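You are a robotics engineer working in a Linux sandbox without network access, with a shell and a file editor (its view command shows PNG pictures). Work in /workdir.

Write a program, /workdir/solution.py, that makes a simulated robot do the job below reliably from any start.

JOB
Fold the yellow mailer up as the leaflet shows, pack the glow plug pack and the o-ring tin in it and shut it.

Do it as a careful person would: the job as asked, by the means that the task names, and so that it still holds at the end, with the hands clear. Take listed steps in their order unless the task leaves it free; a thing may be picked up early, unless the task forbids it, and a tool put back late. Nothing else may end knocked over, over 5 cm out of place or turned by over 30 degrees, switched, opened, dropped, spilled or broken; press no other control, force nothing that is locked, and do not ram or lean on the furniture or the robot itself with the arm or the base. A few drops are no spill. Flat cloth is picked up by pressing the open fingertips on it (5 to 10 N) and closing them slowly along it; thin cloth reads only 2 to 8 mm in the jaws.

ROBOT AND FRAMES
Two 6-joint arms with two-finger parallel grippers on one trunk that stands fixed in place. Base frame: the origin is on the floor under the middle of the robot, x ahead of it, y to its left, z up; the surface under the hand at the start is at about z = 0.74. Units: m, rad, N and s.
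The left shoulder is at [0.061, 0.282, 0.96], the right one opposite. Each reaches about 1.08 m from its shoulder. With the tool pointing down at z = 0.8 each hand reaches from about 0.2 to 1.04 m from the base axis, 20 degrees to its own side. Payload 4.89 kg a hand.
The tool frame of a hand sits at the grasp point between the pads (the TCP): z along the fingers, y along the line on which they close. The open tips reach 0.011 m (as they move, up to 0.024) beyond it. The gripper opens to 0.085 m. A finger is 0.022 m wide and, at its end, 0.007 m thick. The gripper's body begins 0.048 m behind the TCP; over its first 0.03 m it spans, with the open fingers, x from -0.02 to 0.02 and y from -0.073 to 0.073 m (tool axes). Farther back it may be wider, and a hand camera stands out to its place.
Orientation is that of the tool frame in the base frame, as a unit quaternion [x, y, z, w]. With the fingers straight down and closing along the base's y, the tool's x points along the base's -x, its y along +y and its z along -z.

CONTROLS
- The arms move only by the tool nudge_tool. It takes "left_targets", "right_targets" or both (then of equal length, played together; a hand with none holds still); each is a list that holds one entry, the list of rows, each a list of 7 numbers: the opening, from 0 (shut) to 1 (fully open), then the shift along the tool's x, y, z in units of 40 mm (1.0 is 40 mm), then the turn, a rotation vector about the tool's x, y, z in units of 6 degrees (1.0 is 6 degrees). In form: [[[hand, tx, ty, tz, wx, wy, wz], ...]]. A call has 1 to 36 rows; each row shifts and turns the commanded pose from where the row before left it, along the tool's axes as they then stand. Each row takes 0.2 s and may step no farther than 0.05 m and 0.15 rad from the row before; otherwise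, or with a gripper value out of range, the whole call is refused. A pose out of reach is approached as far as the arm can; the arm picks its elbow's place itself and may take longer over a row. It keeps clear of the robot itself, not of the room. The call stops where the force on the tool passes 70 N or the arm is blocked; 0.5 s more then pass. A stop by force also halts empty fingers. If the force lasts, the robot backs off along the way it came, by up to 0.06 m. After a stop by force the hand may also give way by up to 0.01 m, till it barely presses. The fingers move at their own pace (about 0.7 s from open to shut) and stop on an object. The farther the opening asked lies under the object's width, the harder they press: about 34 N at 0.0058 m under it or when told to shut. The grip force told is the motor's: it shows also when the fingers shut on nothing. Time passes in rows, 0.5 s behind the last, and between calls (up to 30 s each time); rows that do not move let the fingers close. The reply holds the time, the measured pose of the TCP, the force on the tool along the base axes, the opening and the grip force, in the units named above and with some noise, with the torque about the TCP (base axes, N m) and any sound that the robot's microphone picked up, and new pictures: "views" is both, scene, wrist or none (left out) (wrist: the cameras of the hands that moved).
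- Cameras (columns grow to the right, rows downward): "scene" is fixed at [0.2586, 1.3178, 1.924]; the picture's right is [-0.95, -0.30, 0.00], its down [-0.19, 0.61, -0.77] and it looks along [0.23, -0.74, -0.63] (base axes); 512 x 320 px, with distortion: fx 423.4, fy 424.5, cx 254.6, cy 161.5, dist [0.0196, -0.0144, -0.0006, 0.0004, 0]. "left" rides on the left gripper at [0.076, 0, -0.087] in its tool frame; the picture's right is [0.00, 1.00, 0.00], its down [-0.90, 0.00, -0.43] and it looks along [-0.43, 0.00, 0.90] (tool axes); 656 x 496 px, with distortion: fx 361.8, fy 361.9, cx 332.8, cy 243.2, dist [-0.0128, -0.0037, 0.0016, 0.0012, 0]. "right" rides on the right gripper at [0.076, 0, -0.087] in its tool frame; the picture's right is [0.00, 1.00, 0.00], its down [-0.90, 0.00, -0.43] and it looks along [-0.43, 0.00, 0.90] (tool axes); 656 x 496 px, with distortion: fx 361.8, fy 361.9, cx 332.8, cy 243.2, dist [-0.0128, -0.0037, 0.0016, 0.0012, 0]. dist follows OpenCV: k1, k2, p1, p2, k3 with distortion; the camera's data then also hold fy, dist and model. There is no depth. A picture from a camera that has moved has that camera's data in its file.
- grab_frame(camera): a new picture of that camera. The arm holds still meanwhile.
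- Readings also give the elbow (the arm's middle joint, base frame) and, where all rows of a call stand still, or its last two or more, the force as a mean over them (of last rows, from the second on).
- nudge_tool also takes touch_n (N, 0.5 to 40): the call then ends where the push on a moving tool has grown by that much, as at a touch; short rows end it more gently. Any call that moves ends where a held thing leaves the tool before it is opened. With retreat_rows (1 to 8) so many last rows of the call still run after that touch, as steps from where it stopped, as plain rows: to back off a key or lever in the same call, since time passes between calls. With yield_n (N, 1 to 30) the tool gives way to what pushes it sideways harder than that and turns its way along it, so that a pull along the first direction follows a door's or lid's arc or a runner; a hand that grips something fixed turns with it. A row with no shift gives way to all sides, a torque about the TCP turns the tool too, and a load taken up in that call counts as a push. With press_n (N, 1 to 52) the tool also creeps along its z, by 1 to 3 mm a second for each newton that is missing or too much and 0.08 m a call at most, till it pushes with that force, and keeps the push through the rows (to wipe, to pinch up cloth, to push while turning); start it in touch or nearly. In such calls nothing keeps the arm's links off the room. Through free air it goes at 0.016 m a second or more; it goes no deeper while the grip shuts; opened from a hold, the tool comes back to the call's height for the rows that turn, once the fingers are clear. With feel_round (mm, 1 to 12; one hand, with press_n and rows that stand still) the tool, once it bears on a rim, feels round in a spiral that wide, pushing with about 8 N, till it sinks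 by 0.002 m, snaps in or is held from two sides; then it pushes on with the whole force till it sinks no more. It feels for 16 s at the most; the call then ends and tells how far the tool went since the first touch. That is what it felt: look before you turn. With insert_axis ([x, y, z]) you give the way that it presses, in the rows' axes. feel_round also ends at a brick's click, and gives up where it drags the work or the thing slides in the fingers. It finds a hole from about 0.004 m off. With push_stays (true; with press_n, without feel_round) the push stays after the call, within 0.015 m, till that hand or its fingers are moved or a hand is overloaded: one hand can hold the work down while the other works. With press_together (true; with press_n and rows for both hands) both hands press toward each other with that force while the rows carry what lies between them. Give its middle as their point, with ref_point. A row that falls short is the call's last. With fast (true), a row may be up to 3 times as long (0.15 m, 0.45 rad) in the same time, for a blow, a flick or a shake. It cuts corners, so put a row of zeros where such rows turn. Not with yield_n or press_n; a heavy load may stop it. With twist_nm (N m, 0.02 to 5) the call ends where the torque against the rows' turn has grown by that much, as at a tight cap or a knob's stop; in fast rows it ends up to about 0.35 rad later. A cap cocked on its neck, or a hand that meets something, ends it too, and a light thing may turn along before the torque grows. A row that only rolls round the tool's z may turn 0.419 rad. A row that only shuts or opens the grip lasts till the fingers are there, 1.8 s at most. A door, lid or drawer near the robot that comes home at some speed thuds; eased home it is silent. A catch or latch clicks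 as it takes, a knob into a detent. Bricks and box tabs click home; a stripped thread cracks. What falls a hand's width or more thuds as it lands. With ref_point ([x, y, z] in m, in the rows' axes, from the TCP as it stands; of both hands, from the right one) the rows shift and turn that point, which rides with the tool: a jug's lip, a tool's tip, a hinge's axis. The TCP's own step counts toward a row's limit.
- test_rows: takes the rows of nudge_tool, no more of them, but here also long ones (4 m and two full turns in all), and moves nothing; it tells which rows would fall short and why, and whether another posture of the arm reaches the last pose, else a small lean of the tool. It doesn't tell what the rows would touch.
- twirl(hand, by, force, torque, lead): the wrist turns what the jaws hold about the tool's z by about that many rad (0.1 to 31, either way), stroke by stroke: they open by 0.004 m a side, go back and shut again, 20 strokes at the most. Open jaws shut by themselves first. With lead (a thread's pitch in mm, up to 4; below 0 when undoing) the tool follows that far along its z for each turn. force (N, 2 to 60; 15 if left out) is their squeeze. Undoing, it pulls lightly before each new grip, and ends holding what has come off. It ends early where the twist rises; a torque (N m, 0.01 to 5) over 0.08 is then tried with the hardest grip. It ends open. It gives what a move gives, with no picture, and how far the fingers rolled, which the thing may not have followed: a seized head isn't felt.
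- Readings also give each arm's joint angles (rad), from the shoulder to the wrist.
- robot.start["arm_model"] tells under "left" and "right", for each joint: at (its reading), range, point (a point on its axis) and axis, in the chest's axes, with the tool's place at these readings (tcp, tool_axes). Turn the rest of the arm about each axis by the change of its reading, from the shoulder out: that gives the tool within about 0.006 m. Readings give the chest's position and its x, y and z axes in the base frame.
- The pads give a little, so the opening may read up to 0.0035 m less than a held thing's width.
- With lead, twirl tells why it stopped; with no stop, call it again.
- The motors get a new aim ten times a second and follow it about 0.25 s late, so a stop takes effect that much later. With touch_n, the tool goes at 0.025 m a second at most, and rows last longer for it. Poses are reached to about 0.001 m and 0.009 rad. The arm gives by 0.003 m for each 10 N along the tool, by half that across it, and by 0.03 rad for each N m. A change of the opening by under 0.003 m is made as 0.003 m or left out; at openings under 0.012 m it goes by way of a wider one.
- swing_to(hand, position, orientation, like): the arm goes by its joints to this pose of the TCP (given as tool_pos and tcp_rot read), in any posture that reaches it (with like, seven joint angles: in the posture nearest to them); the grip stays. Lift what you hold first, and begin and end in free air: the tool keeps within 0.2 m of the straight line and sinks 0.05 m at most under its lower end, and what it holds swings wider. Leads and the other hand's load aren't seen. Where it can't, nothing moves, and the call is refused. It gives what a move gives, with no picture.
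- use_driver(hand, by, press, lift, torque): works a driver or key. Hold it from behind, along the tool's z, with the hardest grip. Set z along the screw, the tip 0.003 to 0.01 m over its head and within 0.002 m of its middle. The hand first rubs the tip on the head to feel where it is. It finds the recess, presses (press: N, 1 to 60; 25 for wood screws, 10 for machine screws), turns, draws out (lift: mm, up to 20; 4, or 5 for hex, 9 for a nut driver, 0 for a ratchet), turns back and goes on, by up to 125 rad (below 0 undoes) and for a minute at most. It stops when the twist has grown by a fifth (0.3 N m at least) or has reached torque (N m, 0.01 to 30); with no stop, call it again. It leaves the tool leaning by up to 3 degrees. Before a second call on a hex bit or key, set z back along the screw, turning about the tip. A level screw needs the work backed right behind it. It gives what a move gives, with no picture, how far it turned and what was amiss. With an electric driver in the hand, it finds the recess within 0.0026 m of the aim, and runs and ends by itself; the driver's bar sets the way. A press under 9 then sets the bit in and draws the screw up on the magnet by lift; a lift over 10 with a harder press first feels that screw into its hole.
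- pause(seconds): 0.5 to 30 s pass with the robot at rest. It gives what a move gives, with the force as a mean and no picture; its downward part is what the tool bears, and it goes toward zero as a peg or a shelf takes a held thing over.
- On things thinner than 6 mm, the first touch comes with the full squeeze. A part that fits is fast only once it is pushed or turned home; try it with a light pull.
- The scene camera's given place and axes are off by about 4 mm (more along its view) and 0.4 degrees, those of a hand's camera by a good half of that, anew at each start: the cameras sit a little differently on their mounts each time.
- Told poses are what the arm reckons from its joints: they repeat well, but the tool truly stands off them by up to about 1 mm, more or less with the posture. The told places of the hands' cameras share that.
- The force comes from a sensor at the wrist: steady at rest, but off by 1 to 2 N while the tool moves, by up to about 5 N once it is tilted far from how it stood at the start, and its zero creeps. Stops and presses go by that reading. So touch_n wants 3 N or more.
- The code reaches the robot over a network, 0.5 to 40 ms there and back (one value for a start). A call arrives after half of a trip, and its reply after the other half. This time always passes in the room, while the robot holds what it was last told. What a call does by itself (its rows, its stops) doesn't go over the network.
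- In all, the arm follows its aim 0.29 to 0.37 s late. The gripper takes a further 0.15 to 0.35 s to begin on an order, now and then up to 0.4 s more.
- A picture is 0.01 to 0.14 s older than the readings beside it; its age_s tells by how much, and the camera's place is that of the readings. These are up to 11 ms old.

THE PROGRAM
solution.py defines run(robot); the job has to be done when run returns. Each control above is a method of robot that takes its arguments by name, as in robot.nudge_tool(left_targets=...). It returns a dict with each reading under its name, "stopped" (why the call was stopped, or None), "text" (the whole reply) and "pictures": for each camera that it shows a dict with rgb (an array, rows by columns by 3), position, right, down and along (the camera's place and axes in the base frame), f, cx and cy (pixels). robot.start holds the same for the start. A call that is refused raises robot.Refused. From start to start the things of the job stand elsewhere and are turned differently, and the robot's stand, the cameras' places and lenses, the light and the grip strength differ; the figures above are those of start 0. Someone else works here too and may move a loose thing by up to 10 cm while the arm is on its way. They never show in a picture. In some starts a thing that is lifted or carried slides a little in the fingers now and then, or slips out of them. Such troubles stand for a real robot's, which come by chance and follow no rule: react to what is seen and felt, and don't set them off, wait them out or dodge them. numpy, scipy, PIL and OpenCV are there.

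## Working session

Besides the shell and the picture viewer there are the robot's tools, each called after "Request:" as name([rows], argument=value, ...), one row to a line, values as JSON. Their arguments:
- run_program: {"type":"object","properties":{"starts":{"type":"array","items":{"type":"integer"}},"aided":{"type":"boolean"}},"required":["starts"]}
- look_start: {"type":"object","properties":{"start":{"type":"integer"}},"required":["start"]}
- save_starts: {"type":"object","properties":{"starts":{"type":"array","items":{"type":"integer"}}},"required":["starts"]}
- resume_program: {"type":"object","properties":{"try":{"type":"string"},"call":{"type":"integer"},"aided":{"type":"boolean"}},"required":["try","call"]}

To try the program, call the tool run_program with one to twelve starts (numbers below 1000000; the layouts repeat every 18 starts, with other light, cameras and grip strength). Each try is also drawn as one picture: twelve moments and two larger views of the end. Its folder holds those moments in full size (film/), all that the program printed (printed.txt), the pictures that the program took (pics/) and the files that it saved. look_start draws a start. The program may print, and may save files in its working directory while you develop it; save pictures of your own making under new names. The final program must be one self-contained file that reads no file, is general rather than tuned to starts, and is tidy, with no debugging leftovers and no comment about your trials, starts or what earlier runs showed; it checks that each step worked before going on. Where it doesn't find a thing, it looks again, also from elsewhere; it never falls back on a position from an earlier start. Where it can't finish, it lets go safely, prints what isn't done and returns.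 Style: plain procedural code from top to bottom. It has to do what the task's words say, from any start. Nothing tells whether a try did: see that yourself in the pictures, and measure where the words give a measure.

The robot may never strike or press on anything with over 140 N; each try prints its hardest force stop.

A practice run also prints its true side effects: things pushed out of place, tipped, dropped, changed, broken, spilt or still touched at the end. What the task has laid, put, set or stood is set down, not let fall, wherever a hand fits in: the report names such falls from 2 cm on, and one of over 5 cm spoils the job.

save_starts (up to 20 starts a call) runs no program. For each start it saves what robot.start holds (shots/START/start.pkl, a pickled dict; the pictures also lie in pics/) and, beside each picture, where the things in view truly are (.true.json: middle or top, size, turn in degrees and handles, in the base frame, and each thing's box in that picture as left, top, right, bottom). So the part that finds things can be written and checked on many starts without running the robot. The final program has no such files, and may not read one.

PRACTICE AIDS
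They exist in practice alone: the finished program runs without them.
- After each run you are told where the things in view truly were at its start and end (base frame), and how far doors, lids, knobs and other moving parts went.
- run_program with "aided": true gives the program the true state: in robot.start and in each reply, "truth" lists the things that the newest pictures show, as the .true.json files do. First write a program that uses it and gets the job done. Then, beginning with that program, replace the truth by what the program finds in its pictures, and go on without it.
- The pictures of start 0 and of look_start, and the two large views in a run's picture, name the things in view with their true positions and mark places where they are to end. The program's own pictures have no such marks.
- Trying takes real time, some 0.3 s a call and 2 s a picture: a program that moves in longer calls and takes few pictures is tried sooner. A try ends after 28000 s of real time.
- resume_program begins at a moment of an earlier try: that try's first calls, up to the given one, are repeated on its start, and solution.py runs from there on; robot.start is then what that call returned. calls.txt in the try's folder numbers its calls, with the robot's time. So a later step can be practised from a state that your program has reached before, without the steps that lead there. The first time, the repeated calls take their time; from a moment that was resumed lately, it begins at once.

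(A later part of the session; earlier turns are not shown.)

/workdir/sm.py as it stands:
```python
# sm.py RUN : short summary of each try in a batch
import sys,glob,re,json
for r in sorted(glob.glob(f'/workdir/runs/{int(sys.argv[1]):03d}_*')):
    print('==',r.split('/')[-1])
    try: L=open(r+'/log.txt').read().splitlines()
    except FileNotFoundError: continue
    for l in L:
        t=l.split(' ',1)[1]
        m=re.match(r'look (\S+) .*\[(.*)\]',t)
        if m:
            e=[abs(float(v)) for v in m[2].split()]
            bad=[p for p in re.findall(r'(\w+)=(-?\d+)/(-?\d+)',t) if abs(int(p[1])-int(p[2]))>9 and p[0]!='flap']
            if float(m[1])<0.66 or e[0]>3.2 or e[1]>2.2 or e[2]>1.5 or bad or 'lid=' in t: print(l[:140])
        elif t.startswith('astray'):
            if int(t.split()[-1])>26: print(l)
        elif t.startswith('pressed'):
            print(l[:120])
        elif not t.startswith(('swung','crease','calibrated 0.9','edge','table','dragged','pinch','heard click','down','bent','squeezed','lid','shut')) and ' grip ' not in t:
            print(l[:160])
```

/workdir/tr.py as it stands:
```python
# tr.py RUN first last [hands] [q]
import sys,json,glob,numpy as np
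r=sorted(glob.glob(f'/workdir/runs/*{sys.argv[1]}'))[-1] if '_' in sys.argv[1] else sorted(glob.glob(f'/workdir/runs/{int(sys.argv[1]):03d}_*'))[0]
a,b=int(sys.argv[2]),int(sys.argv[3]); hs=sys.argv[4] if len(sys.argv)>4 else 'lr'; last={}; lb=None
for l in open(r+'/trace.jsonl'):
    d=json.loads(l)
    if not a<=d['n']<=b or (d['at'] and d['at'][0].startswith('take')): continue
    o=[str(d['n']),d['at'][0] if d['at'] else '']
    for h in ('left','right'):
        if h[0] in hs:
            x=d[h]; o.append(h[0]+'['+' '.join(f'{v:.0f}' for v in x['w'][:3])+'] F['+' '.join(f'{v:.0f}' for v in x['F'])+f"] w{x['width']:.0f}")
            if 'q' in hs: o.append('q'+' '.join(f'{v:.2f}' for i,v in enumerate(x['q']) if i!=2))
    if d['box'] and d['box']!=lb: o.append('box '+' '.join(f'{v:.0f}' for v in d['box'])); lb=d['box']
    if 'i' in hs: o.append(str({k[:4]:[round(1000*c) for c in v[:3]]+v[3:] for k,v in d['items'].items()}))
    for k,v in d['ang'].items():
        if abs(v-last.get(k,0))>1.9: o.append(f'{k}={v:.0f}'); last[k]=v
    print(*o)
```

Request:
run_program(starts=[40,44,47,48,49,50,52,53], aided=true)

```text
start 40: the program ran to its end; ended at 805 s after 418 calls; force stops 0; side effects: none; picture: runs/045_start40/film.png
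truly, at the start (base frame, m): yellow mailer middle [0.61, 0.107, 0.741], turned -71.0 degrees; glow plug pack middle [0.666, 0.419, 0.748], turned -97.0 degrees; yellow mailer inside top [0.614, 0.108, 0.743], turned -71.0 degrees; o-ring tin middle [0.603, -0.162, 0.748], turned 78.0 degrees; yellow mailer right inner wall middle [0.668, -0.061, 0.741], turned to -0.0 degrees (shut 90.0, open 0.0); yellow mailer right wall top middle [0.658, -0.031, 0.741], turned to -0.0 degrees (shut 90.0, open 0.0); yellow mailer right outer wall middle [0.647, 0.0, 0.741], turned to -0.0 degrees (shut 90.0, open 0.0); yellow mailer right front ear middle [0.568, -0.016, 0.741], turned to -0.0 degrees (shut 90.0, open 0.0); yellow mailer left inner wall middle [0.553, 0.275, 0.741], turned to -0.0 degrees (shut 90.0, open 0.0); yellow mailer left wall top middle [0.563, 0.245, 0.741], turned to -0.0 degrees (shut 90.0, open 0.0); yellow mailer left back ear middle [0.652, 0.23, 0.741], turned to 0.0 degrees (shut 90.0, open 0.0); yellow mailer left lid wing middle [0.732, 0.247, 0.741], turned to 0.0 degrees (shut 90.0, open 0.0); yellow mailer right back ear middle [0.719, 0.036, 0.741], turned to 0.0 degrees (shut 90.0, open 0.0); yellow mailer left outer wall middle [0.574, 0.214, 0.741], turned to -0.0 degrees (shut 90.0, open 0.0); leaflet middle [0.946, -0.125, 0.873], turned -105.0 degrees; yellow mailer front wall middle [0.534, 0.081, 0.741], turned to 0.0 degrees (shut 90.0, open 0.0)
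truly, at the end (base frame, m): yellow mailer left wall top middle [0.562, 0.085, 0.801], turned to 87.2 degrees (shut 90.0, open 0.0); yellow mailer right wall top middle [0.564, -0.075, 0.8], turned to 93.3 degrees (shut 90.0, open 0.0); yellow mailer left outer wall middle [0.562, 0.088, 0.771], turned to 89.5 degrees (shut 90.0, open 0.0); yellow mailer left lid wing middle [0.563, 0.077, 0.777], turned to 88.9 degrees (shut 90.0, open 0.0); yellow mailer right outer wall middle [0.564, -0.079, 0.771], turned to 89.5 degrees (shut 90.0, open 0.0); yellow mailer right lid wing middle [0.565, -0.067, 0.777], turned to 88.9 degrees (shut 90.0, open 0.0); yellow mailer left inner wall middle [0.562, 0.081, 0.772], turned to 92.1 degrees (shut 90.0, open 0.0); yellow mailer right inner wall middle [0.564, -0.072, 0.771], turned to 86.0 degrees (shut 90.0, open 0.0); yellow mailer lid middle [0.563, 0.005, 0.799], turned to 90.9 degrees (shut 90.0, open 0.0); yellow mailer tuck flap middle [0.514, 0.004, 0.771], turned to 88.7 degrees (shut 90.0, open 0.0); yellow mailer front wall middle [0.511, 0.004, 0.771], turned to 89.4 degrees (shut 90.0, open 0.0); yellow mailer back wall middle [0.614, 0.005, 0.771], turned to 91.0 degrees (shut 90.0, open 0.0)
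truly, parts that move: yellow mailer right inner wall turns from 90 (shut) to 0 (open) degrees: -0 at the start, -0 to 106.5 on the way, 86 at the end; yellow mailer right wall top turns from 90 (shut) to 0 (open) degrees: -0 at the start, -0 to 99 on the way, 93.3 at the end; yellow mailer right outer wall turns from 90 (shut) to 0 (open) degrees: -0 at the start, -0 to 90.4 on the way, 89.5 at the end; yellow mailer right front ear turns from 90 (shut) to 0 (open) degrees: -0 at the start, -6.3 to 145.8 on the way, 89.4 at the end; yellow mailer left inner wall turns from 90 (shut) to 0 (open) degrees: -0 at the start, -0 to 111.2 on the way, 92.1 at the end; yellow mailer left wall top turns from 90 (shut) to 0 (open) degrees: -0 at the start, -0 to 89.5 on the way, 87.2 at the end; yellow mailer left back ear turns from 90 (shut) to 0 (open) degrees: 0 at the start, -0.2 to 137.5 on the way, 89.4 at the end; yellow mailer left lid wing turns from 90 (shut) to 0 (open) degrees: 0 at the start, -1.8 to 145.7 on the way, 88.9 at the end
The mailer is folded, packed and shut.

start 44: the program ran to its end; ended at 685 s after 335 calls; force stops 0; side effects: none; picture: runs/045_start44/film.png
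truly, at the start (base frame, m): yellow mailer middle [0.603, -0.12, 0.741], turned -95.0 degrees; glow plug pack middle [0.822, 0.186, 0.748], turned -43.0 degrees; yellow mailer inside top [0.607, -0.12, 0.743], turned -95.0 degrees; o-ring tin middle [0.73, -0.315, 0.748], turned -41.0 degrees; yellow mailer right inner wall middle [0.587, -0.297, 0.741], turned to -0.0 degrees (shut 90.0, open 0.0); yellow mailer right wall top middle [0.59, -0.265, 0.741], turned to -0.0 degrees (shut 90.0, open 0.0); yellow mailer right outer wall middle [0.593, -0.232, 0.741], turned to -0.0 degrees (shut 90.0, open 0.0); yellow mailer right front ear middle [0.515, -0.214, 0.741], turned to -0.0 degrees (shut 90.0, open 0.0); yellow mailer right back ear middle [0.673, -0.229, 0.741], turned to 0.0 degrees (shut 90.0, open 0.0); yellow mailer front wall middle [0.523, -0.112, 0.741], turned to 0.0 degrees (shut 90.0, open 0.0); yellow mailer back wall middle [0.684, -0.127, 0.741], turned to -0.0 degrees (shut 90.0, open 0.0); yellow mailer right lid wing middle [0.755, -0.228, 0.741], turned to 0.0 degrees (shut 90.0, open 0.0); yellow mailer lid middle [0.763, -0.134, 0.741], turned to -0.0 degrees (shut 90.0, open 0.0); yellow mailer left front ear middle [0.534, -0.01, 0.741], turned to -0.0 degrees (shut 90.0, open 0.0); yellow mailer left outer wall middle [0.614, -0.007, 0.741], turned to -0.0 degrees (shut 90.0, open 0.0); yellow mailer left back ear middle [0.692, -0.025, 0.741], turned to 0.0 degrees (shut 90.0, open 0.0)
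truly, at the end (base frame, m): yellow mailer left wall top middle [0.568, 0.083, 0.8], turned to 93.2 degrees (shut 90.0, open 0.0); yellow mailer right wall top middle [0.557, -0.077, 0.8], turned to 93.5 degrees (shut 90.0, open 0.0); yellow mailer left outer wall middle [0.568, 0.086, 0.771], turned to 89.5 degrees (shut 90.0, open 0.0); yellow mailer left lid wing middle [0.569, 0.075, 0.777], turned to 89.0 degrees (shut 90.0, open 0.0); yellow mailer right outer wall middle [0.556, -0.08, 0.771], turned to 89.5 degrees (shut 90.0, open 0.0); yellow mailer right lid wing middle [0.558, -0.069, 0.777], turned to 89.0 degrees (shut 90.0, open 0.0); yellow mailer left inner wall middle [0.568, 0.079, 0.771], turned to 86.1 degrees (shut 90.0, open 0.0); yellow mailer right inner wall middle [0.557, -0.073, 0.771], turned to 85.8 degrees (shut 90.0, open 0.0); yellow mailer lid middle [0.563, 0.003, 0.798], turned to 91.5 degrees (shut 90.0, open 0.0); yellow mailer front wall middle [0.51, 0.007, 0.771], turned to 89.3 degrees (shut 90.0, open 0.0); yellow mailer tuck flap middle [0.513, 0.006, 0.77], turned to 88.0 degrees (shut 90.0, open 0.0); yellow mailer back wall middle [0.613, -0.001, 0.771], turned to 91.1 degrees (shut 90.0, open 0.0)
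truly, parts that move: yellow mailer right inner wall turns from 90 (shut) to 0 (open) degrees: -0 at the start, -0 to 105.4 on the way, 85.8 at the end; yellow mailer right wall top turns from 90 (shut) to 0 (open) degrees: -0 at the start, -0 to 99.3 on the way, 93.5 at the end; yellow mailer right outer wall turns from 90 (shut) to 0 (open) degrees: -0 at the start, -0 to 90.4 on the way, 89.5 at the end; yellow mailer right front ear turns from 90 (shut) to 0 (open) degrees: -0 at the start, -13.4 to 147.6 on the way, 89.4 at the end; yellow mailer right back ear turns from 90 (shut) to 0 (open) degrees: 0 at the start, -1.8 to 140.3 on the way, 89.5 at the end; yellow mailer front wall turns from 90 (shut) to 0 (open) degrees: 0 at the start, -2.7 to 141.3 on the way, 89.3 at the end; yellow mailer back wall turns from 90 (shut) to 0 (open) degrees: -0 at the start, -0.2 to 135.2 on the way, 91.1 at the end; yellow mailer right lid wing turns from 90 (shut) to 0 (open) degrees: 0 at the start, 0 to 149 on the way, 89 at the end
The mailer is folded, packed and shut.

start 47: the program ran to its end; ended at 654 s after 330 calls; force stops 0; side effects: none; picture: runs/045_start47/film.png
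truly, at the start (base frame, m): yellow mailer middle [0.614, 0.056, 0.741], turned -108.0 degrees; glow plug pack middle [0.672, 0.321, 0.748], turned 4.0 degrees; yellow mailer inside top [0.618, 0.055, 0.743], turned -108.0 degrees; o-ring tin middle [0.578, -0.255, 0.748], turned 176.0 degrees; yellow mailer left front ear middle [0.569, 0.178, 0.741], turned to -0.0 degrees (shut 90.0, open 0.0); yellow mailer right lid wing middle [0.739, -0.081, 0.741], turned to 0.0 degrees (shut 90.0, open 0.0); yellow mailer right inner wall middle [0.56, -0.113, 0.741], turned to -0.0 degrees (shut 90.0, open 0.0); yellow mailer right back ear middle [0.659, -0.065, 0.741], turned to 0.0 degrees (shut 90.0, open 0.0); yellow mailer front wall middle [0.537, 0.081, 0.741], turned to 0.0 degrees (shut 90.0, open 0.0); yellow mailer left outer wall middle [0.648, 0.164, 0.741], turned to -0.0 degrees (shut 90.0, open 0.0); yellow mailer right wall top middle [0.57, -0.083, 0.741], turned to -0.0 degrees (shut 90.0, open 0.0); yellow mailer left wall top middle [0.658, 0.196, 0.741], turned to -0.0 degrees (shut 90.0, open 0.0); yellow mailer left inner wall middle [0.668, 0.226, 0.741], turned to -0.0 degrees (shut 90.0, open 0.0); yellow mailer right outer wall middle [0.58, -0.051, 0.741], turned to -0.0 degrees (shut 90.0, open 0.0); yellow mailer left back ear middle [0.721, 0.13, 0.741], turned to 0.0 degrees (shut 90.0, open 0.0); yellow mailer right front ear middle [0.507, -0.017, 0.741], turned to -0.0 degrees (shut 90.0, open 0.0)
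truly, at the end (base frame, m): yellow mailer left wall top middle [0.615, 0.084, 0.801], turned to 86.7 degrees (shut 90.0, open 0.0); yellow mailer right wall top middle [0.61, -0.076, 0.8], turned to 93.6 degrees (shut 90.0, open 0.0); yellow mailer left outer wall middle [0.615, 0.088, 0.771], turned to 89.5 degrees (shut 90.0, open 0.0); yellow mailer right outer wall middle [0.609, -0.079, 0.771], turned to 89.5 degrees (shut 90.0, open 0.0); yellow mailer left lid wing middle [0.616, 0.077, 0.777], turned to 89.0 degrees (shut 90.0, open 0.0); yellow mailer right lid wing middle [0.611, -0.068, 0.777], turned to 89.0 degrees (shut 90.0, open 0.0); yellow mailer left inner wall middle [0.615, 0.081, 0.772], turned to 92.5 degrees (shut 90.0, open 0.0); yellow mailer right inner wall middle [0.61, -0.072, 0.771], turned to 85.7 degrees (shut 90.0, open 0.0); yellow mailer lid middle [0.613, 0.004, 0.798], turned to 91.5 degrees (shut 90.0, open 0.0); yellow mailer front wall middle [0.561, 0.006, 0.771], turned to 89.3 degrees (shut 90.0, open 0.0); yellow mailer tuck flap middle [0.564, 0.006, 0.77], turned to 88.1 degrees (shut 90.0, open 0.0); yellow mailer back wall middle [0.663, 0.002, 0.771], turned to 91.2 degrees (shut 90.0, open 0.0)
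truly, parts that move: yellow mailer left front ear turns from 90 (shut) to 0 (open) degrees: -0 at the start, -10.8 to 147.2 on the way, 89.4 at the end; yellow mailer right lid wing turns from 90 (shut) to 0 (open) degrees: 0 at the start, 0 to 150.7 on the way, 89 at the end; yellow mailer right inner wall turns from 90 (shut) to 0 (open) degrees: -0 at the start, -0 to 108.8 on the way, 85.7 at the end; yellow mailer right back ear turns from 90 (shut) to 0 (open) degrees: 0 at the start, -2.2 to 140.8 on the way, 89.5 at the end; yellow mailer front wall turns from 90 (shut) to 0 (open) degrees: 0 at the start, -2.6 to 140 on the way, 89.3 at the end; yellow mailer left outer wall turns from 90 (shut) to 0 (open) degrees: -0 at the start, -0 to 90.3 on the way, 89.5 at the end; yellow mailer right wall top turns from 90 (shut) to 0 (open) degrees: -0 at the start, -0 to 99.2 on the way, 93.6 at the end; yellow mailer left wall top turns from 90 (shut) to 0 (open) degrees: -0 at the start, -0 to 93.5 on the way, 86.7 at the end
The mailer is folded, packed and shut.

start 48: the program ran to its end; ended at 742 s after 383 calls; force stops 0; side effects: none; picture: runs/045_start48/film.png
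truly, at the start (base frame, m): yellow mailer middle [0.615, 0.136, 0.741], turned -170.0 degrees; glow plug pack middle [0.583, 0.387, 0.748], turned -159.0 degrees; yellow mailer inside top [0.616, 0.132, 0.743], turned -170.0 degrees; o-ring tin middle [0.73, -0.175, 0.748], turned -130.0 degrees; yellow mailer right lid wing middle [0.552, -0.039, 0.741], turned to 0.0 degrees (shut 90.0, open 0.0); yellow mailer tuck flap middle [0.657, -0.096, 0.741], turned to -0.0 degrees (shut 90.0, open 0.0); yellow mailer lid middle [0.644, -0.022, 0.741], turned to -0.0 degrees (shut 90.0, open 0.0); yellow mailer right back ear middle [0.528, 0.039, 0.741], turned to 0.0 degrees (shut 90.0, open 0.0); yellow mailer back wall middle [0.629, 0.056, 0.741], turned to -0.0 degrees (shut 90.0, open 0.0); yellow mailer left lid wing middle [0.736, -0.005, 0.741], turned to 0.0 degrees (shut 90.0, open 0.0); yellow mailer front wall middle [0.6, 0.215, 0.741], turned to 0.0 degrees (shut 90.0, open 0.0); yellow mailer right outer wall middle [0.504, 0.116, 0.741], turned to -0.0 degrees (shut 90.0, open 0.0); yellow mailer right wall top middle [0.471, 0.11, 0.741], turned to -0.0 degrees (shut 90.0, open 0.0); yellow mailer right inner wall middle [0.44, 0.104, 0.741], turned to -0.0 degrees (shut 90.0, open 0.0); yellow mailer right front ear middle [0.5, 0.196, 0.741], turned to -0.0 degrees (shut 90.0, open 0.0); yellow mailer left back ear middle [0.73, 0.076, 0.741], turned to 0.0 degrees (shut 90.0, open 0.0)
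truly, at the end (base frame, m): yellow mailer left wall top middle [0.561, 0.087, 0.8], turned to 93.3 degrees (shut 90.0, open 0.0); yellow mailer right wall top middle [0.555, -0.074, 0.8], turned to 93.5 degrees (shut 90.0, open 0.0); yellow mailer left outer wall middle [0.561, 0.09, 0.771], turned to 89.5 degrees (shut 90.0, open 0.0); yellow mailer left lid wing middle [0.562, 0.079, 0.777], turned to 88.9 degrees (shut 90.0, open 0.0); yellow mailer right outer wall middle [0.555, -0.077, 0.771], turned to 89.5 degrees (shut 90.0, open 0.0); yellow mailer right lid wing middle [0.557, -0.066, 0.777], turned to 88.9 degrees (shut 90.0, open 0.0); yellow mailer left inner wall middle [0.561, 0.083, 0.771], turned to 85.9 degrees (shut 90.0, open 0.0); yellow mailer right inner wall middle [0.556, -0.07, 0.771], turned to 85.8 degrees (shut 90.0, open 0.0); yellow mailer lid middle [0.559, 0.006, 0.799], turned to 90.8 degrees (shut 90.0, open 0.0); yellow mailer tuck flap middle [0.509, 0.008, 0.771], turned to 88.7 degrees (shut 90.0, open 0.0); yellow mailer front wall middle [0.506, 0.008, 0.771], turned to 89.3 degrees (shut 90.0, open 0.0); yellow mailer back wall middle [0.609, 0.005, 0.771], turned to 91.1 degrees (shut 90.0, open 0.0)
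truly, parts that move: yellow mailer right lid wing turns from 90 (shut) to 0 (open) degrees: 0 at the start, 0 to 149 on the way, 88.9 at the end; yellow mailer tuck flap turns from 90 (shut) to 0 (open) degrees: -0 at the start, -0.2 to 115.6 on the way, 88.7 at the end; yellow mailer lid turns from 90 (shut) to 0 (open) degrees: -0 at the start, -4.7 to 90.8 on the way, 90.8 at the end; yellow mailer right back ear turns from 90 (shut) to 0 (open) degrees: 0 at the start, -1.8 to 139.5 on the way, 89.5 at the end; yellow mailer back wall turns from 90 (shut) to 0 (open) degrees: -0 at the start, -0.1 to 135.3 on the way, 91.1 at the end; yellow mailer left lid wing turns from 90 (shut) to 0 (open) degrees: 0 at the start, 0 to 149.7 on the way, 88.9 at the end; yellow mailer front wall turns from 90 (shut) to 0 (open) degrees: 0 at the start, -2.5 to 138 on the way, 89.3 at the end; yellow mailer right outer wall turns from 90 (shut) to 0 (open) degrees: -0 at the start, -0 to 90.4 on the way, 89.5 at the end
The mailer is folded, packed and shut.

start 49: the program ran to its end; ended at 695 s after 347 calls; force stops 0; side effects: none; picture: runs/045_start49/film.png
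truly, at the start (base frame, m): yellow mailer middle [0.689, 0.016, 0.741], turned 78.0 degrees; glow plug pack middle [0.737, 0.244, 0.748], turned 162.0 degrees; yellow mailer inside top [0.685, 0.017, 0.743], turned 78.0 degrees; o-ring tin middle [0.652, -0.337, 0.748], turned 94.0 degrees; yellow mailer right inner wall middle [0.724, 0.19, 0.741], turned to -0.0 degrees (shut 90.0, open 0.0); yellow mailer right wall top middle [0.718, 0.159, 0.741], turned to -0.0 degrees (shut 90.0, open 0.0); yellow mailer right outer wall middle [0.711, 0.127, 0.741], turned to -0.0 degrees (shut 90.0, open 0.0); yellow mailer right back ear middle [0.631, 0.132, 0.741], turned to 0.0 degrees (shut 90.0, open 0.0); yellow mailer right lid wing middle [0.55, 0.14, 0.741], turned to 0.0 degrees (shut 90.0, open 0.0); yellow mailer right front ear middle [0.787, 0.1, 0.741], turned to -0.0 degrees (shut 90.0, open 0.0); yellow mailer left inner wall middle [0.653, -0.158, 0.741], turned to -0.0 degrees (shut 90.0, open 0.0); yellow mailer left wall top middle [0.66, -0.127, 0.741], turned to -0.0 degrees (shut 90.0, open 0.0); yellow mailer left outer wall middle [0.666, -0.095, 0.741], turned to -0.0 degrees (shut 90.0, open 0.0); yellow mailer back wall middle [0.609, 0.032, 0.741], turned to -0.0 degrees (shut 90.0, open 0.0); yellow mailer left front ear middle [0.746, -0.1, 0.741], turned to -0.0 degrees (shut 90.0, open 0.0); yellow mailer lid middle [0.532, 0.048, 0.741], turned to -0.0 degrees (shut 90.0, open 0.0)
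truly, at the end (base frame, m): yellow mailer right wall top middle [0.554, -0.074, 0.8], turned to 94.8 degrees (shut 90.0, open 0.0); yellow mailer left wall top middle [0.562, 0.087, 0.801], turned to 88.3 degrees (shut 90.0, open 0.0); yellow mailer right lid wing middle [0.555, -0.066, 0.778], turned to 88.9 degrees (shut 90.0, open 0.0); yellow mailer right outer wall middle [0.554, -0.077, 0.771], turned to 89.6 degrees (shut 90.0, open 0.0); yellow mailer left lid wing middle [0.562, 0.079, 0.778], turned to 88.9 degrees (shut 90.0, open 0.0); yellow mailer left outer wall middle [0.562, 0.09, 0.771], turned to 89.5 degrees (shut 90.0, open 0.0); yellow mailer right inner wall middle [0.554, -0.07, 0.771], turned to 84.5 degrees (shut 90.0, open 0.0); yellow mailer left inner wall middle [0.562, 0.083, 0.772], turned to 91.0 degrees (shut 90.0, open 0.0); yellow mailer lid middle [0.558, 0.006, 0.799], turned to 90.3 degrees (shut 90.0, open 0.0); yellow mailer tuck flap middle [0.509, 0.009, 0.772], turned to 89.3 degrees (shut 90.0, open 0.0); yellow mailer front wall middle [0.506, 0.009, 0.771], turned to 89.3 degrees (shut 90.0, open 0.0); yellow mailer back wall middle [0.609, 0.004, 0.771], turned to 91.1 degrees (shut 90.0, open 0.0)
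truly, parts that move: yellow mailer right inner wall turns from 90 (shut) to 0 (open) degrees: -0 at the start, -0 to 109.1 on the way, 84.5 at the end; yellow mailer right wall top turns from 90 (shut) to 0 (open) degrees: -0 at the start, -0 to 99.1 on the way, 94.8 at the end; yellow mailer right outer wall turns from 90 (shut) to 0 (open) degrees: -0 at the start, -0 to 90.4 on the way, 89.6 at the end; yellow mailer right back ear turns from 90 (shut) to 0 (open) degrees: 0 at the start, -3.8 to 141.3 on the way, 89.5 at the end; yellow mailer right lid wing turns from 90 (shut) to 0 (open) degrees: 0 at the start, 0 to 149.6 on the way, 88.9 at the end; yellow mailer right front ear turns from 90 (shut) to 0 (open) degrees: -0 at the start, -3.7 to 146.2 on the way, 89.4 at the end; yellow mailer left inner wall turns from 90 (shut) to 0 (open) degrees: -0 at the start, -0 to 109.5 on the way, 91 at the end; yellow mailer left wall top turns from 90 (shut) to 0 (open) degrees: -0 at the start, -0 to 90.8 on the way, 88.3 at the end
The mailer is folded, packed and shut.

start 50: the program ran to its end; ended at 752 s after 383 calls; force stops 0; side effects: none; picture: runs/045_start50/film.png
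truly, at the start (base frame, m): yellow mailer middle [0.748, 0.013, 0.741], turned 119.0 degrees; glow plug pack middle [0.623, 0.302, 0.748], turned -10.0 degrees; yellow mailer inside top [0.745, 0.011, 0.743], turned 119.0 degrees; o-ring tin middle [0.782, -0.321, 0.748], turned -117.0 degrees; yellow mailer right inner wall middle [0.661, 0.167, 0.741], turned to -0.0 degrees (shut 90.0, open 0.0); yellow mailer right wall top middle [0.676, 0.14, 0.741], turned to -0.0 degrees (shut 90.0, open 0.0); yellow mailer right outer wall middle [0.693, 0.111, 0.741], turned to -0.0 degrees (shut 90.0, open 0.0); yellow mailer right back ear middle [0.628, 0.063, 0.741], turned to 0.0 degrees (shut 90.0, open 0.0); yellow mailer right front ear middle [0.767, 0.141, 0.741], turned to -0.0 degrees (shut 90.0, open 0.0); yellow mailer right lid wing middle [0.562, 0.015, 0.741], turned to 0.0 degrees (shut 90.0, open 0.0); yellow mailer back wall middle [0.677, -0.027, 0.741], turned to -0.0 degrees (shut 90.0, open 0.0); yellow mailer front wall middle [0.818, 0.052, 0.741], turned to 0.0 degrees (shut 90.0, open 0.0); yellow mailer left lid wing middle [0.654, -0.148, 0.741], turned to 0.0 degrees (shut 90.0, open 0.0); yellow mailer lid middle [0.608, -0.066, 0.741], turned to -0.0 degrees (shut 90.0, open 0.0); yellow mailer left back ear middle [0.729, -0.116, 0.741], turned to 0.0 degrees (shut 90.0, open 0.0); yellow mailer left inner wall middle [0.835, -0.142, 0.741], turned to -0.0 degrees (shut 90.0, open 0.0)
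truly, at the end (base frame, m): yellow mailer left wall top middle [0.609, 0.084, 0.8], turned to 92.3 degrees (shut 90.0, open 0.0); yellow mailer right wall top middle [0.608, -0.077, 0.8], turned to 91.7 degrees (shut 90.0, open 0.0); yellow mailer left outer wall middle [0.609, 0.087, 0.771], turned to 89.5 degrees (shut 90.0, open 0.0); yellow mailer left lid wing middle [0.61, 0.076, 0.777], turned to 88.9 degrees (shut 90.0, open 0.0); yellow mailer right outer wall middle [0.608, -0.08, 0.771], turned to 89.5 degrees (shut 90.0, open 0.0); yellow mailer right lid wing middle [0.609, -0.069, 0.777], turned to 88.9 degrees (shut 90.0, open 0.0); yellow mailer left inner wall middle [0.609, 0.08, 0.772], turned to 87.0 degrees (shut 90.0, open 0.0); yellow mailer right inner wall middle [0.608, -0.073, 0.772], turned to 87.6 degrees (shut 90.0, open 0.0); yellow mailer lid middle [0.609, 0.004, 0.799], turned to 90.8 degrees (shut 90.0, open 0.0); yellow mailer tuck flap middle [0.56, 0.004, 0.771], turned to 88.8 degrees (shut 90.0, open 0.0); yellow mailer front wall middle [0.557, 0.004, 0.771], turned to 89.3 degrees (shut 90.0, open 0.0); yellow mailer back wall middle [0.659, 0.003, 0.771], turned to 91.1 degrees (shut 90.0, open 0.0)
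truly, parts that move: yellow mailer right inner wall turns from 90 (shut) to 0 (open) degrees: -0 at the start, -0 to 108.7 on the way, 87.6 at the end; yellow mailer right wall top turns from 90 (shut) to 0 (open) degrees: -0 at the start, -0 to 99.2 on the way, 91.7 at the end; yellow mailer right outer wall turns from 90 (shut) to 0 (open) degrees: -0 at the start, -0 to 90.4 on the way, 89.5 at the end; yellow mailer right back ear turns from 90 (shut) to 0 (open) degrees: 0 at the start, -3.5 to 139.5 on the way, 89.5 at the end; yellow mailer right front ear turns from 90 (shut) to 0 (open) degrees: -0 at the start, -5 to 146.2 on the way, 89.4 at the end; yellow mailer right lid wing turns from 90 (shut) to 0 (open) degrees: 0 at the start, 0 to 147.6 on the way, 88.9 at the end; yellow mailer back wall turns from 90 (shut) to 0 (open) degrees: -0 at the start, -0 to 136.3 on the way, 91.1 at the end; yellow mailer front wall turns from 90 (shut) to 0 (open) degrees: 0 at the start, -2.4 to 137.2 on the way, 89.3 at the end
The mailer is folded, packed and shut.

start 52: the program ran to its end; ended at 659 s after 333 calls; force stops 0; side effects: none; picture: runs/045_start52/film.png
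truly, at the start (base frame, m): yellow mailer middle [0.612, 0.0, 0.741], turned -89.0 degrees; glow plug pack middle [0.701, 0.25, 0.748], turned -83.0 degrees; yellow mailer inside top [0.616, 0.0, 0.743], turned -89.0 degrees; o-ring tin middle [0.539, -0.286, 0.748], turned -61.0 degrees; yellow mailer left inner wall middle [0.608, 0.178, 0.741], turned to -0.0 degrees (shut 90.0, open 0.0); yellow mailer left front ear middle [0.531, 0.101, 0.741], turned to -0.0 degrees (shut 90.0, open 0.0); yellow mailer left wall top middle [0.609, 0.146, 0.741], turned to -0.0 degrees (shut 90.0, open 0.0); yellow mailer left outer wall middle [0.61, 0.113, 0.741], turned to -0.0 degrees (shut 90.0, open 0.0); yellow mailer right inner wall middle [0.616, -0.178, 0.741], turned to -0.0 degrees (shut 90.0, open 0.0); yellow mailer right wall top middle [0.616, -0.146, 0.741], turned to -0.0 degrees (shut 90.0, open 0.0); yellow mailer right back ear middle [0.694, -0.101, 0.741], turned to 0.0 degrees (shut 90.0, open 0.0); yellow mailer left back ear middle [0.69, 0.104, 0.741], turned to 0.0 degrees (shut 90.0, open 0.0); yellow mailer front wall middle [0.532, -0.002, 0.741], turned to 0.0 degrees (shut 90.0, open 0.0); yellow mailer right lid wing middle [0.775, -0.09, 0.741], turned to 0.0 degrees (shut 90.0, open 0.0); yellow mailer right outer wall middle [0.615, -0.113, 0.741], turned to -0.0 degrees (shut 90.0, open 0.0); yellow mailer back wall middle [0.694, 0.002, 0.741], turned to -0.0 degrees (shut 90.0, open 0.0)
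truly, at the end (base frame, m): yellow mailer right wall top middle [0.561, -0.075, 0.8], turned to 94.8 degrees (shut 90.0, open 0.0); yellow mailer left wall top middle [0.561, 0.085, 0.8], turned to 93.2 degrees (shut 90.0, open 0.0); yellow mailer right outer wall middle [0.561, -0.079, 0.771], turned to 89.6 degrees (shut 90.0, open 0.0); yellow mailer right lid wing middle [0.562, -0.068, 0.777], turned to 89.0 degrees (shut 90.0, open 0.0); yellow mailer left outer wall middle [0.561, 0.088, 0.771], turned to 89.5 degrees (shut 90.0, open 0.0); yellow mailer left lid wing middle [0.562, 0.077, 0.777], turned to 89.0 degrees (shut 90.0, open 0.0); yellow mailer right inner wall middle [0.561, -0.072, 0.771], turned to 84.5 degrees (shut 90.0, open 0.0); yellow mailer left inner wall middle [0.561, 0.081, 0.771], turned to 86.1 degrees (shut 90.0, open 0.0); yellow mailer lid middle [0.561, 0.005, 0.798], turned to 91.5 degrees (shut 90.0, open 0.0); yellow mailer front wall middle [0.509, 0.005, 0.771], turned to 89.4 degrees (shut 90.0, open 0.0); yellow mailer tuck flap middle [0.512, 0.005, 0.77], turned to 88.0 degrees (shut 90.0, open 0.0); yellow mailer back wall middle [0.612, 0.005, 0.771], turned to 91.1 degrees (shut 90.0, open 0.0)
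truly, parts that move: yellow mailer left inner wall turns from 90 (shut) to 0 (open) degrees: -0 at the start, -0 to 108.3 on the way, 86.1 at the end; yellow mailer left front ear turns from 90 (shut) to 0 (open) degrees: -0 at the start, -4.8 to 146.6 on the way, 89.4 at the end; yellow mailer left wall top turns from 90 (shut) to 0 (open) degrees: -0 at the start, -0 to 94.7 on the way, 93.2 at the end; yellow mailer left outer wall turns from 90 (shut) to 0 (open) degrees: -0 at the start, -0 to 90.3 on the way, 89.5 at the end; yellow mailer right inner wall turns from 90 (shut) to 0 (open) degrees: -0 at the start, -0 to 109.1 on the way, 84.5 at the end; yellow mailer right wall top turns from 90 (shut) to 0 (open) degrees: -0 at the start, -0 to 99.1 on the way, 94.8 at the end; yellow mailer right back ear turns from 90 (shut) to 0 (open) degrees: 0 at the start, -5.3 to 140.9 on the way, 89.5 at the end; yellow mailer left back ear turns from 90 (shut) to 0 (open) degrees: 0 at the start, -5.3 to 138.7 on the way, 89.5 at the end
The mailer is folded, packed and shut.

start 53: the program ran to its end; ended at 753 s after 373 calls; force stops 0; side effects: none; picture: runs/045_start53/film.png
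truly, at the start (base frame, m): yellow mailer middle [0.659, -0.109, 0.741], turned 70.0 degrees; glow plug pack middle [0.712, 0.124, 0.748], turned -15.0 degrees; yellow mailer inside top [0.656, -0.108, 0.743], turned 70.0 degrees; o-ring tin middle [0.657, -0.434, 0.748], turned 169.0 degrees; yellow mailer right lid wing middle [0.541, 0.035, 0.741], turned to 0.0 degrees (shut 90.0, open 0.0); yellow mailer right back ear middle [0.62, 0.015, 0.741], turned to 0.0 degrees (shut 90.0, open 0.0); yellow mailer lid middle [0.509, -0.053, 0.741], turned to -0.0 degrees (shut 90.0, open 0.0); yellow mailer tuck flap middle [0.438, -0.027, 0.741], turned to -0.0 degrees (shut 90.0, open 0.0); yellow mailer right wall top middle [0.71, 0.028, 0.741], turned to -0.0 degrees (shut 90.0, open 0.0); yellow mailer right inner wall middle [0.721, 0.058, 0.741], turned to -0.0 degrees (shut 90.0, open 0.0); yellow mailer right outer wall middle [0.699, -0.003, 0.741], turned to -0.0 degrees (shut 90.0, open 0.0); yellow mailer back wall middle [0.583, -0.081, 0.741], turned to -0.0 degrees (shut 90.0, open 0.0); yellow mailer left inner wall middle [0.598, -0.276, 0.741], turned to -0.0 degrees (shut 90.0, open 0.0); yellow mailer left wall top middle [0.609, -0.246, 0.741], turned to -0.0 degrees (shut 90.0, open 0.0); yellow mailer left outer wall middle [0.62, -0.215, 0.741], turned to -0.0 degrees (shut 90.0, open 0.0); yellow mailer left front ear middle [0.698, -0.233, 0.741], turned to -0.0 degrees (shut 90.0, open 0.0)
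truly, at the end (base frame, m): yellow mailer left wall top middle [0.557, 0.083, 0.8], turned to 92.4 degrees (shut 90.0, open 0.0); yellow mailer right wall top middle [0.563, -0.077, 0.8], turned to 93.6 degrees (shut 90.0, open 0.0); yellow mailer left outer wall middle [0.557, 0.086, 0.771], turned to 89.5 degrees (shut 90.0, open 0.0); yellow mailer left lid wing middle [0.558, 0.075, 0.777], turned to 89.0 degrees (shut 90.0, open 0.0); yellow mailer right outer wall middle [0.563, -0.081, 0.771], turned to 89.5 degrees (shut 90.0, open 0.0); yellow mailer right lid wing middle [0.564, -0.069, 0.777], turned to 88.9 degrees (shut 90.0, open 0.0); yellow mailer left inner wall middle [0.557, 0.079, 0.772], turned to 86.9 degrees (shut 90.0, open 0.0); yellow mailer right inner wall middle [0.563, -0.073, 0.771], turned to 85.7 degrees (shut 90.0, open 0.0); yellow mailer lid middle [0.561, 0.003, 0.798], turned to 91.3 degrees (shut 90.0, open 0.0); yellow mailer front wall middle [0.508, 0.001, 0.771], turned to 89.3 degrees (shut 90.0, open 0.0); yellow mailer tuck flap middle [0.511, 0.001, 0.771], turned to 88.3 degrees (shut 90.0, open 0.0); yellow mailer back wall middle [0.611, 0.005, 0.771], turned to 91.0 degrees (shut 90.0, open 0.0)
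truly, parts that move: yellow mailer right lid wing turns from 90 (shut) to 0 (open) degrees: 0 at the start, 0 to 151.4 on the way, 88.9 at the end; yellow mailer right back ear turns from 90 (shut) to 0 (open) degrees: 0 at the start, -2.6 to 140.2 on the way, 89.5 at the end; yellow mailer lid turns from 90 (shut) to 0 (open) degrees: -0 at the start, -5.3 to 91.3 on the way, 91.3 at the end; yellow mailer tuck flap turns from 90 (shut) to 0 (open) degrees: -0 at the start, -0 to 113.9 on the way, 88.3 at the end; yellow mailer right wall top turns from 90 (shut) to 0 (open) degrees: -0 at the start, -0 to 99.2 on the way, 93.6 at the end; yellow mailer right inner wall turns from 90 (shut) to 0 (open) degrees: -0 at the start, -0 to 108.9 on the way, 85.7 at the end; yellow mailer right outer wall turns from 90 (shut) to 0 (open) degrees: -0 at the start, -0 to 90.4 on the way, 89.5 at the end; yellow mailer back wall turns from 90 (shut) to 0 (open) degrees: -0 at the start, -0 to 135.8 on the way, 91 at the end
The mailer is folded, packed and shut.
```

```bash
cd /workdir && python sm.py 45
```

```text
== 045_start40
[31] slip the item slipped out of the jaws
[176] pressed l:[-81  22  11] F[-2.8 -4.  45.1] w9.7 rfe=85
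[208] pressed r:[80 21 11] F[-0.9 -4.7 37. ] w9.7 rt=95 ri=86
[238] glow plug pack inside [  1.  -7. 179.]
[246] slip the jaws missed the o-ring tin
[256] o-ring tin inside None
[259] o-ring tin inside None
[270] slip the jaws missed the o-ring tin
[280] o-ring tin inside None
[283] o-ring tin inside None
[294] slip the jaws missed the o-ring tin
[304] o-ring tin inside None
[307] o-ring tin inside None
[318] slip the jaws missed the o-ring tin
[328] o-ring tin inside None
[331] o-ring tin inside None
[354] o-ring tin inside [  0.3  -6.3 224. ]
[418] look 0.82 564 5 -89 lid=90/91 flap=111/89 [ 0.7  0.4 -0.2 -1.2]
== 045_start44
[189] pressed l:[-81  22  12] F[-4.  -1.9 41.1] w9.9 lt=94 li=86 rfe=86
[221] pressed r:[81 22 11] F[ 7.4 -2.7 39.6] w9.7 lt=94 li=86 rt=95 ri=86
[251] glow plug pack inside [ -2.5  -4.5 179.7]
[271] o-ring tin inside [ -2.9  -1.2 228.8]
[335] look 0.74 563 2 -94 lid=92/92 flap=110/88 [ 1.2 -0.6 -0.3 -2.3]
== 045_start47
[185] pressed l:[-80  22  25] F[-4.4 -1.8 33.6] w9.6 rfe=85
[217] pressed r:[80 23 12] F[ 2.  -4.9 36.2] w9.6 rt=95 ri=86
[247] glow plug pack inside [  3.2  -9.9 179.5]
[267] o-ring tin inside [  1.   -6.4 224.6]
[330] look 0.81 614 4 -92 lid=90/92 flap=105/88 [ 2.2 -0.1 -0.3 -0.8]
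== 045_start48
[184] pressed l:[-81  21  11] F[-4.1 -3.2 37.7] w10.1 lt=95 li=86 rfe=85
[217] pressed r:[81 22 11] F[ 2.9 -0.2 42.8] w10.1 lt=95 li=86 rt=95 ri=86
[237] stopped: stopped in row 11 (left hand): the held thing left the tool; the commanded pose is now the
[237] slip stopped in row 11 (left hand): the held thing left the tool; the commanded pose is now the measured one
[247] glow plug pack inside None
[250] glow plug pack inside [-244.6   -9.7  159.5]
[273] glow plug pack inside [  0.3  -7.9 180.2]
[283] stopped: stopped in row 6 (right hand): the held thing left the tool; the commanded pose is now the
[283] slip stopped in row 6 (right hand): the held thing left the tool; the commanded pose is now the measured one
[293] o-ring tin inside None
[296] o-ring tin inside None
[319] o-ring tin inside [ -1.1  -6.8 226.9]
[383] look 0.79 559 7 -92 lid=92/91 flap=110/89 [ 1.2  1.  -0.3 -1.5]
== 045_start49
[201] pressed l:[-79  23  13] F[-1.6  1.9 38.6] w9.6 rfe=85
[234] pressed r:[81 22 12] F[ 0.8 -4.5 37.2] w9.6 rt=95 ri=86
[264] glow plug pack inside [  1.2  -9.7 181.2]
[284] o-ring tin inside [ -0.5  -7.1 181.6]
[347] look 0.81 559 8 -93 lid=92/90 flap=110/89 [ 1.3  2.2  0.2 -1.7]
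== 045_start50
[213] pressed l:[-81  22  12] F[-2.  -2.  32.4] w10.0 lt=94 li=86 rfe=85
[244] pressed r:[80 23 13] F[ 0.5 -5.1 35.5] w9.6 lt=94 li=87
[274] glow plug pack inside [  1.3  -7.4 180.2]
[284] stopped: stopped in row 7 (right hand): the held thing left the tool; the commanded pose is now the
[284] slip stopped in row 7 (right hand): the held thing left the tool; the commanded pose is now the measured one
[294] o-ring tin inside None
[297] o-ring tin inside None
[320] o-ring tin inside [  2.2  -8.3 225.5]
[383] look 0.79 609 3 -91 lid=92/91 flap=110/89 [ 1.2 -1.   0.3 -0.4]
== 045_start52
[188] pressed l:[-81  22  11] F[-4.4 -7.9 39.6] w10.0 lt=94 li=86 rfe=85
[219] pressed r:[81 22 11] F[ 0.9 -2.1 31.5] w9.6 lt=94 li=86 rt=95 ri=86
[249] glow plug pack inside [  1.8  -8.3 179.1]
[269] o-ring tin inside [  1.7  -5.6 224.1]
[299] look 0.80 559 7 -90 rwi=84/87 [ 1.4  2.5 -0.7 -1.1]
[333] look 0.83 562 7 -91 lid=90/92 flap=105/88 [ 1.   1.5 -0.6 -1.1]
== 045_start53
[203] pressed l:[-81  22  11] F[-4.  -5.9 35.4] w9.6 lt=95 li=86 rfe=85
[236] pressed r:[80 21 11] F[ 0.6  0.7 37.1] w9.6 lt=94 li=87 rt=95 ri=86
[266] glow plug pack inside [  1.4  -7.7 179.5]
[274] slip the jaws missed the o-ring tin
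[284] o-ring tin inside None
[287] o-ring tin inside None
[310] o-ring tin inside [ -1.2  -5.2 177.6]
[373] look 0.77 561 4 -88 lid=88/91 flap=111/88 [ 1.   1.5 -0.2 -1.4]
```

```bash
cd /workdir; grep -E "o-ring tin \[|slip|heard th" runs/045_start40/log.txt runs/045_start53/log.txt runs/045_start48/log.txt runs/045_start50/log.txt | cut -c1-150; python tr.py 045_start40 239 250 ri | cut -c1-220;  python tr.py 045_start40 262 272 ri | cut -c1-220; python tr.py 045_start53 268 276 ri | cut -c1-220; grep -h "o-ring tin \[" runs/045*/log.txt runs/044*/log.txt
```

```text
runs/045_start40/log.txt:[29] o-ring tin [ 603.8 -162.5    0. ] grip 53.1 3.6
runs/045_start40/log.txt:[31] slip the item slipped out of the jaws
runs/045_start40/log.txt:[246] o-ring tin [ 598.8 -346.2    0. ] grip 52.9 2.9
runs/045_start40/log.txt:[246] slip the jaws missed the o-ring tin
runs/045_start40/log.txt:[270] o-ring tin [ 600. -350.    0.] grip 52.9 3.0
runs/045_start40/log.txt:[270] slip the jaws missed the o-ring tin
runs/045_start40/log.txt:[294] o-ring tin [ 600.  -351.2   90. ] grip 52.9 2.7
runs/045_start40/log.txt:[294] slip the jaws missed the o-ring tin
runs/045_start40/log.txt:[318] o-ring tin [ 600.  -352.5    0. ] grip 52.9 2.9
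runs/045_start40/log.txt:[318] slip the jaws missed the o-ring tin
runs/045_start40/log.txt:[342] o-ring tin [ 600.  -352.5    0. ] grip 52.9 3.2
runs/045_start53/log.txt:[274] o-ring tin [ 658.1 -434.4  135. ] grip 53.3 2.9
runs/045_start53/log.txt:[274] slip the jaws missed the o-ring tin
runs/045_start53/log.txt:[298] o-ring tin [ 658.1 -433.1   45. ] grip 52.9 3.6
runs/045_start48/log.txt:[29] o-ring tin [ 728.8 -175.   180. ] grip 53.2 17.6
runs/045_start48/log.txt:[237] slip stopped in row 11 (left hand): the held thing left the tool; the commanded pose is now the measured one
runs/045_start48/log.txt:[281] o-ring tin [ 727.5 -346.2   90. ] grip 53.2 17.1
runs/045_start48/log.txt:[283] slip stopped in row 6 (right hand): the held thing left the tool; the commanded pose is now the measured one
runs/045_start48/log.txt:[307] o-ring tin [ 607.5 -341.2   45. ] grip 52.8 18.6
runs/045_start50/log.txt:[42] o-ring tin [ 782.5 -321.2   90. ] grip 52.8 18.3
runs/045_start50/log.txt:[282] o-ring tin [ 780.  -348.8   90. ] grip 52.8 18.3
runs/045_start50/log.txt:[284] slip stopped in row 7 (right hand): the held thing left the tool; the commanded pose is now the measured one
runs/045_start50/log.txt:[308] o-ring tin [ 693.1 -349.4  135. ] grip 53.2 17.9
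239 pick_up:747 r[347 597 269] F[-0 -0 0] w85 box 555 4 -89 0 {'glow': [549, 5, 751, -89.0, 0], 'o-ri': [598, -347, 748, 81.0, 0]} front=90 back=90 lfe=89 lbe=89 lwa=90 lt=87 li=92 rt=93
240 pick_up:749 r[347 596 192] F[0 0 1] w85 {'glow': [549, 5, 751, -89.0, 0], 'o-ri': [598, -347, 748, 81.0, 0]} rwa=90
242 pick_up:749 r[348 597 62] F[0 0 1] w85 {'glow': [549, 5, 751, -89.0, 0], 'o-ri': [598, -347, 748, 81.0, 0]} rfe=89 rbe=89 ri=86
244 pick_up:757 r[348 597 38] F[0 0 1] w80 {'glow': [549, 5, 751, -89.0, 0], 'o-ri': [598, -347, 748, 81.0, 0]}
245 pick_up:758 r[348 597 8] F[1 0 1] w80 {'glow': [549, 5, 751, -89.0, 0], 'o-ri': [598, -347, 748, 81.0, 0]}
246 pick_up:759 r[348 597 17] F[-0 0 -0] w53 {'glow': [549, 5, 751, -89.0, 0], 'o-ri': [597, -348, 750, 81.0, 0]}
247 shift:210 r[348 597 10] F[0 0 -0] w53 {'glow': [549, 5, 751, -89.0, 0], 'o-ri': [597, -348, 752, 81.0, 0]}
248 stand:216 r[348 597 13] F[0 0 0] w66 {'glow': [549, 5, 751, -89.0, 0], 'o-ri': [599, -350, 748, 81.0, 0]}
249 shift:210 r[347 597 103] F[-0 0 -0] w66 {'glow': [549, 5, 751, -89.0, 0], 'o-ri': [599, -350, 748, 81.0, 0]}
250 shift:210 r[347 597 260] F[-0 0 0] w66 {'glow': [549, 5, 751, -89.0, 0], 'o-ri': [599, -350, 748, 81.0, 0]}
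263 pick_up:747 r[352 600 407] F[-0 0 1] w85 box 555 4 -89 0 {'glow': [549, 5, 751, -89.0, 0], 'o-ri': [599, -350, 748, 81.0, 0]} lbe=89 lwa=90 lt=87 li=92
264 pick_up:749 r[352 600 189] F[0 0 2] w85 {'glow': [549, 5, 751, -89.0, 0], 'o-ri': [599, -350, 748, 81.0, 0]} front=90 back=90 rfe=89 rbe=89 rwa=90 rt=93 ri=86
266 pick_up:749 r[351 600 60] F[0 -0 1] w85 {'glow': [549, 5, 751, -89.0, 0], 'o-ri': [599, -350, 748, 81.0, 0]}
268 pick_up:757 r[350 601 36] F[0 -1 1] w80 {'glow': [549, 5, 751, -89.0, 0], 'o-ri': [599, -350, 748, 81.0, 0]}
269 pick_up:758 r[350 601 6] F[-0 -0 1] w80 {'glow': [549, 5, 751, -89.0, 0], 'o-ri': [599, -350, 748, 81.0, 0]}
270 pick_up:759 r[350 601 14] F[-0 -0 -0] w53 {'glow': [549, 5, 751, -89.0, 0], 'o-ri': [599, -350, 750, 81.0, 0]}
271 shift:210 r[350 601 5] F[-0 0 0] w53 {'glow': [549, 5, 751, -89.0, 0], 'o-ri': [599, -350, 749, 81.0, 0]}
272 stand:216 r[350 601 8] F[-0 0 0] w66 {'glow': [549, 5, 751, -89.0, 0], 'o-ri': [599, -350, 748, 81.0, 0]}
268 pick_up:749 r[436 656 191] F[-0 0 0] w85 box 555 3 -88 0 {'glow': [548, 2, 751, -88.0, 0], 'o-ri': [657, -434, 748, 169.0, 0]} front=90 back=90 lfe=89 lbe=89 lwa=90 lt=92 li=87 rt=94
270 pick_up:749 r[434 658 61] F[0 0 0] w85 {'glow': [548, 2, 751, -88.0, 0], 'o-ri': [657, -434, 748, 169.0, 0]}
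272 pick_up:757 r[434 657 38] F[-0 0 1] w80 {'glow': [548, 2, 751, -88.0, 0], 'o-ri': [657, -434, 748, 169.0, 0]}
273 pick_up:758 r[434 657 8] F[-0 0 0] w80 {'glow': [548, 2, 751, -88.0, 0], 'o-ri': [657, -434, 748, 169.0, 0]}
274 pick_up:759 r[435 658 16] F[-0 0 0] w53 {'glow': [548, 2, 751, -88.0, 0], 'o-ri': [657, -435, 750, 170.0, 0]}
275 shift:210 r[435 658 9] F[-0 0 -0] w53 {'glow': [548, 2, 751, -88.0, 0], 'o-ri': [657, -435, 751, 170.0, 0]}
276 stand:216 r[435 658 13] F[-0 0 0] w66 {'glow': [548, 2, 751, -88.0, 0], 'o-ri': [658, -434, 748, 170.0, 0]}
[29] o-ring tin [ 603.8 -162.5    0. ] grip 53.1 3.6
[246] o-ring tin [ 598.8 -346.2    0. ] grip 52.9 2.9
[270] o-ring tin [ 600. -350.    0.] grip 52.9 3.0
[294] o-ring tin [ 600.  -351.2   90. ] grip 52.9 2.7
[318] o-ring tin [ 600.  -352.5    0. ] grip 52.9 2.9
[342] o-ring tin [ 600.  -352.5    0. ] grip 52.9 3.2
[42] o-ring tin [ 731.3 -315.    45. ] grip 53.2 17.3
[259] o-ring tin [ 730.  -348.8   90. ] grip 53.2 17.6
[42] o-ring tin [ 578.1 -254.4  135. ] grip 53.1 17.6
[255] o-ring tin [ 578.1 -346.9  135. ] grip 53.1 20.9
[29] o-ring tin [ 728.8 -175.   180. ] grip 53.2 17.6
[281] o-ring tin [ 727.5 -346.2   90. ] grip 53.2 17.1
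[307] o-ring tin [ 607.5 -341.2   45. ] grip 52.8 18.6
[272] o-ring tin [ 653.8 -337.5    0. ] grip 53.1 17.6
[42] o-ring tin [ 782.5 -321.2   90. ] grip 52.8 18.3
[282] o-ring tin [ 780.  -348.8   90. ] grip 52.8 18.3
[308] o-ring tin [ 693.1 -349.4  135. ] grip 53.2 17.9
[42] o-ring tin [ 538.8 -285.     0. ] grip 53.3 17.8
[257] o-ring tin [ 538.3 -346.5  116.6] grip 53.3 17.0
[274] o-ring tin [ 658.1 -434.4  135. ] grip 53.3 2.9
[298] o-ring tin [ 658.1 -433.1   45. ] grip 52.9 3.6
[29] o-ring tin [ 736.2 -261.2    0. ] grip 53.1 17.2
[247] o-ring tin [ 731.9 -346.9   45. ] grip 52.8 17.1
[29] o-ring tin [ 729.4 -198.1  135. ] grip 53.2 18.5
[245] o-ring tin [ 725.  -347.5    0. ] grip 53.2 18.6
[256] o-ring tin [ 826.2 -405.     0. ] grip 53.2 18.1
```

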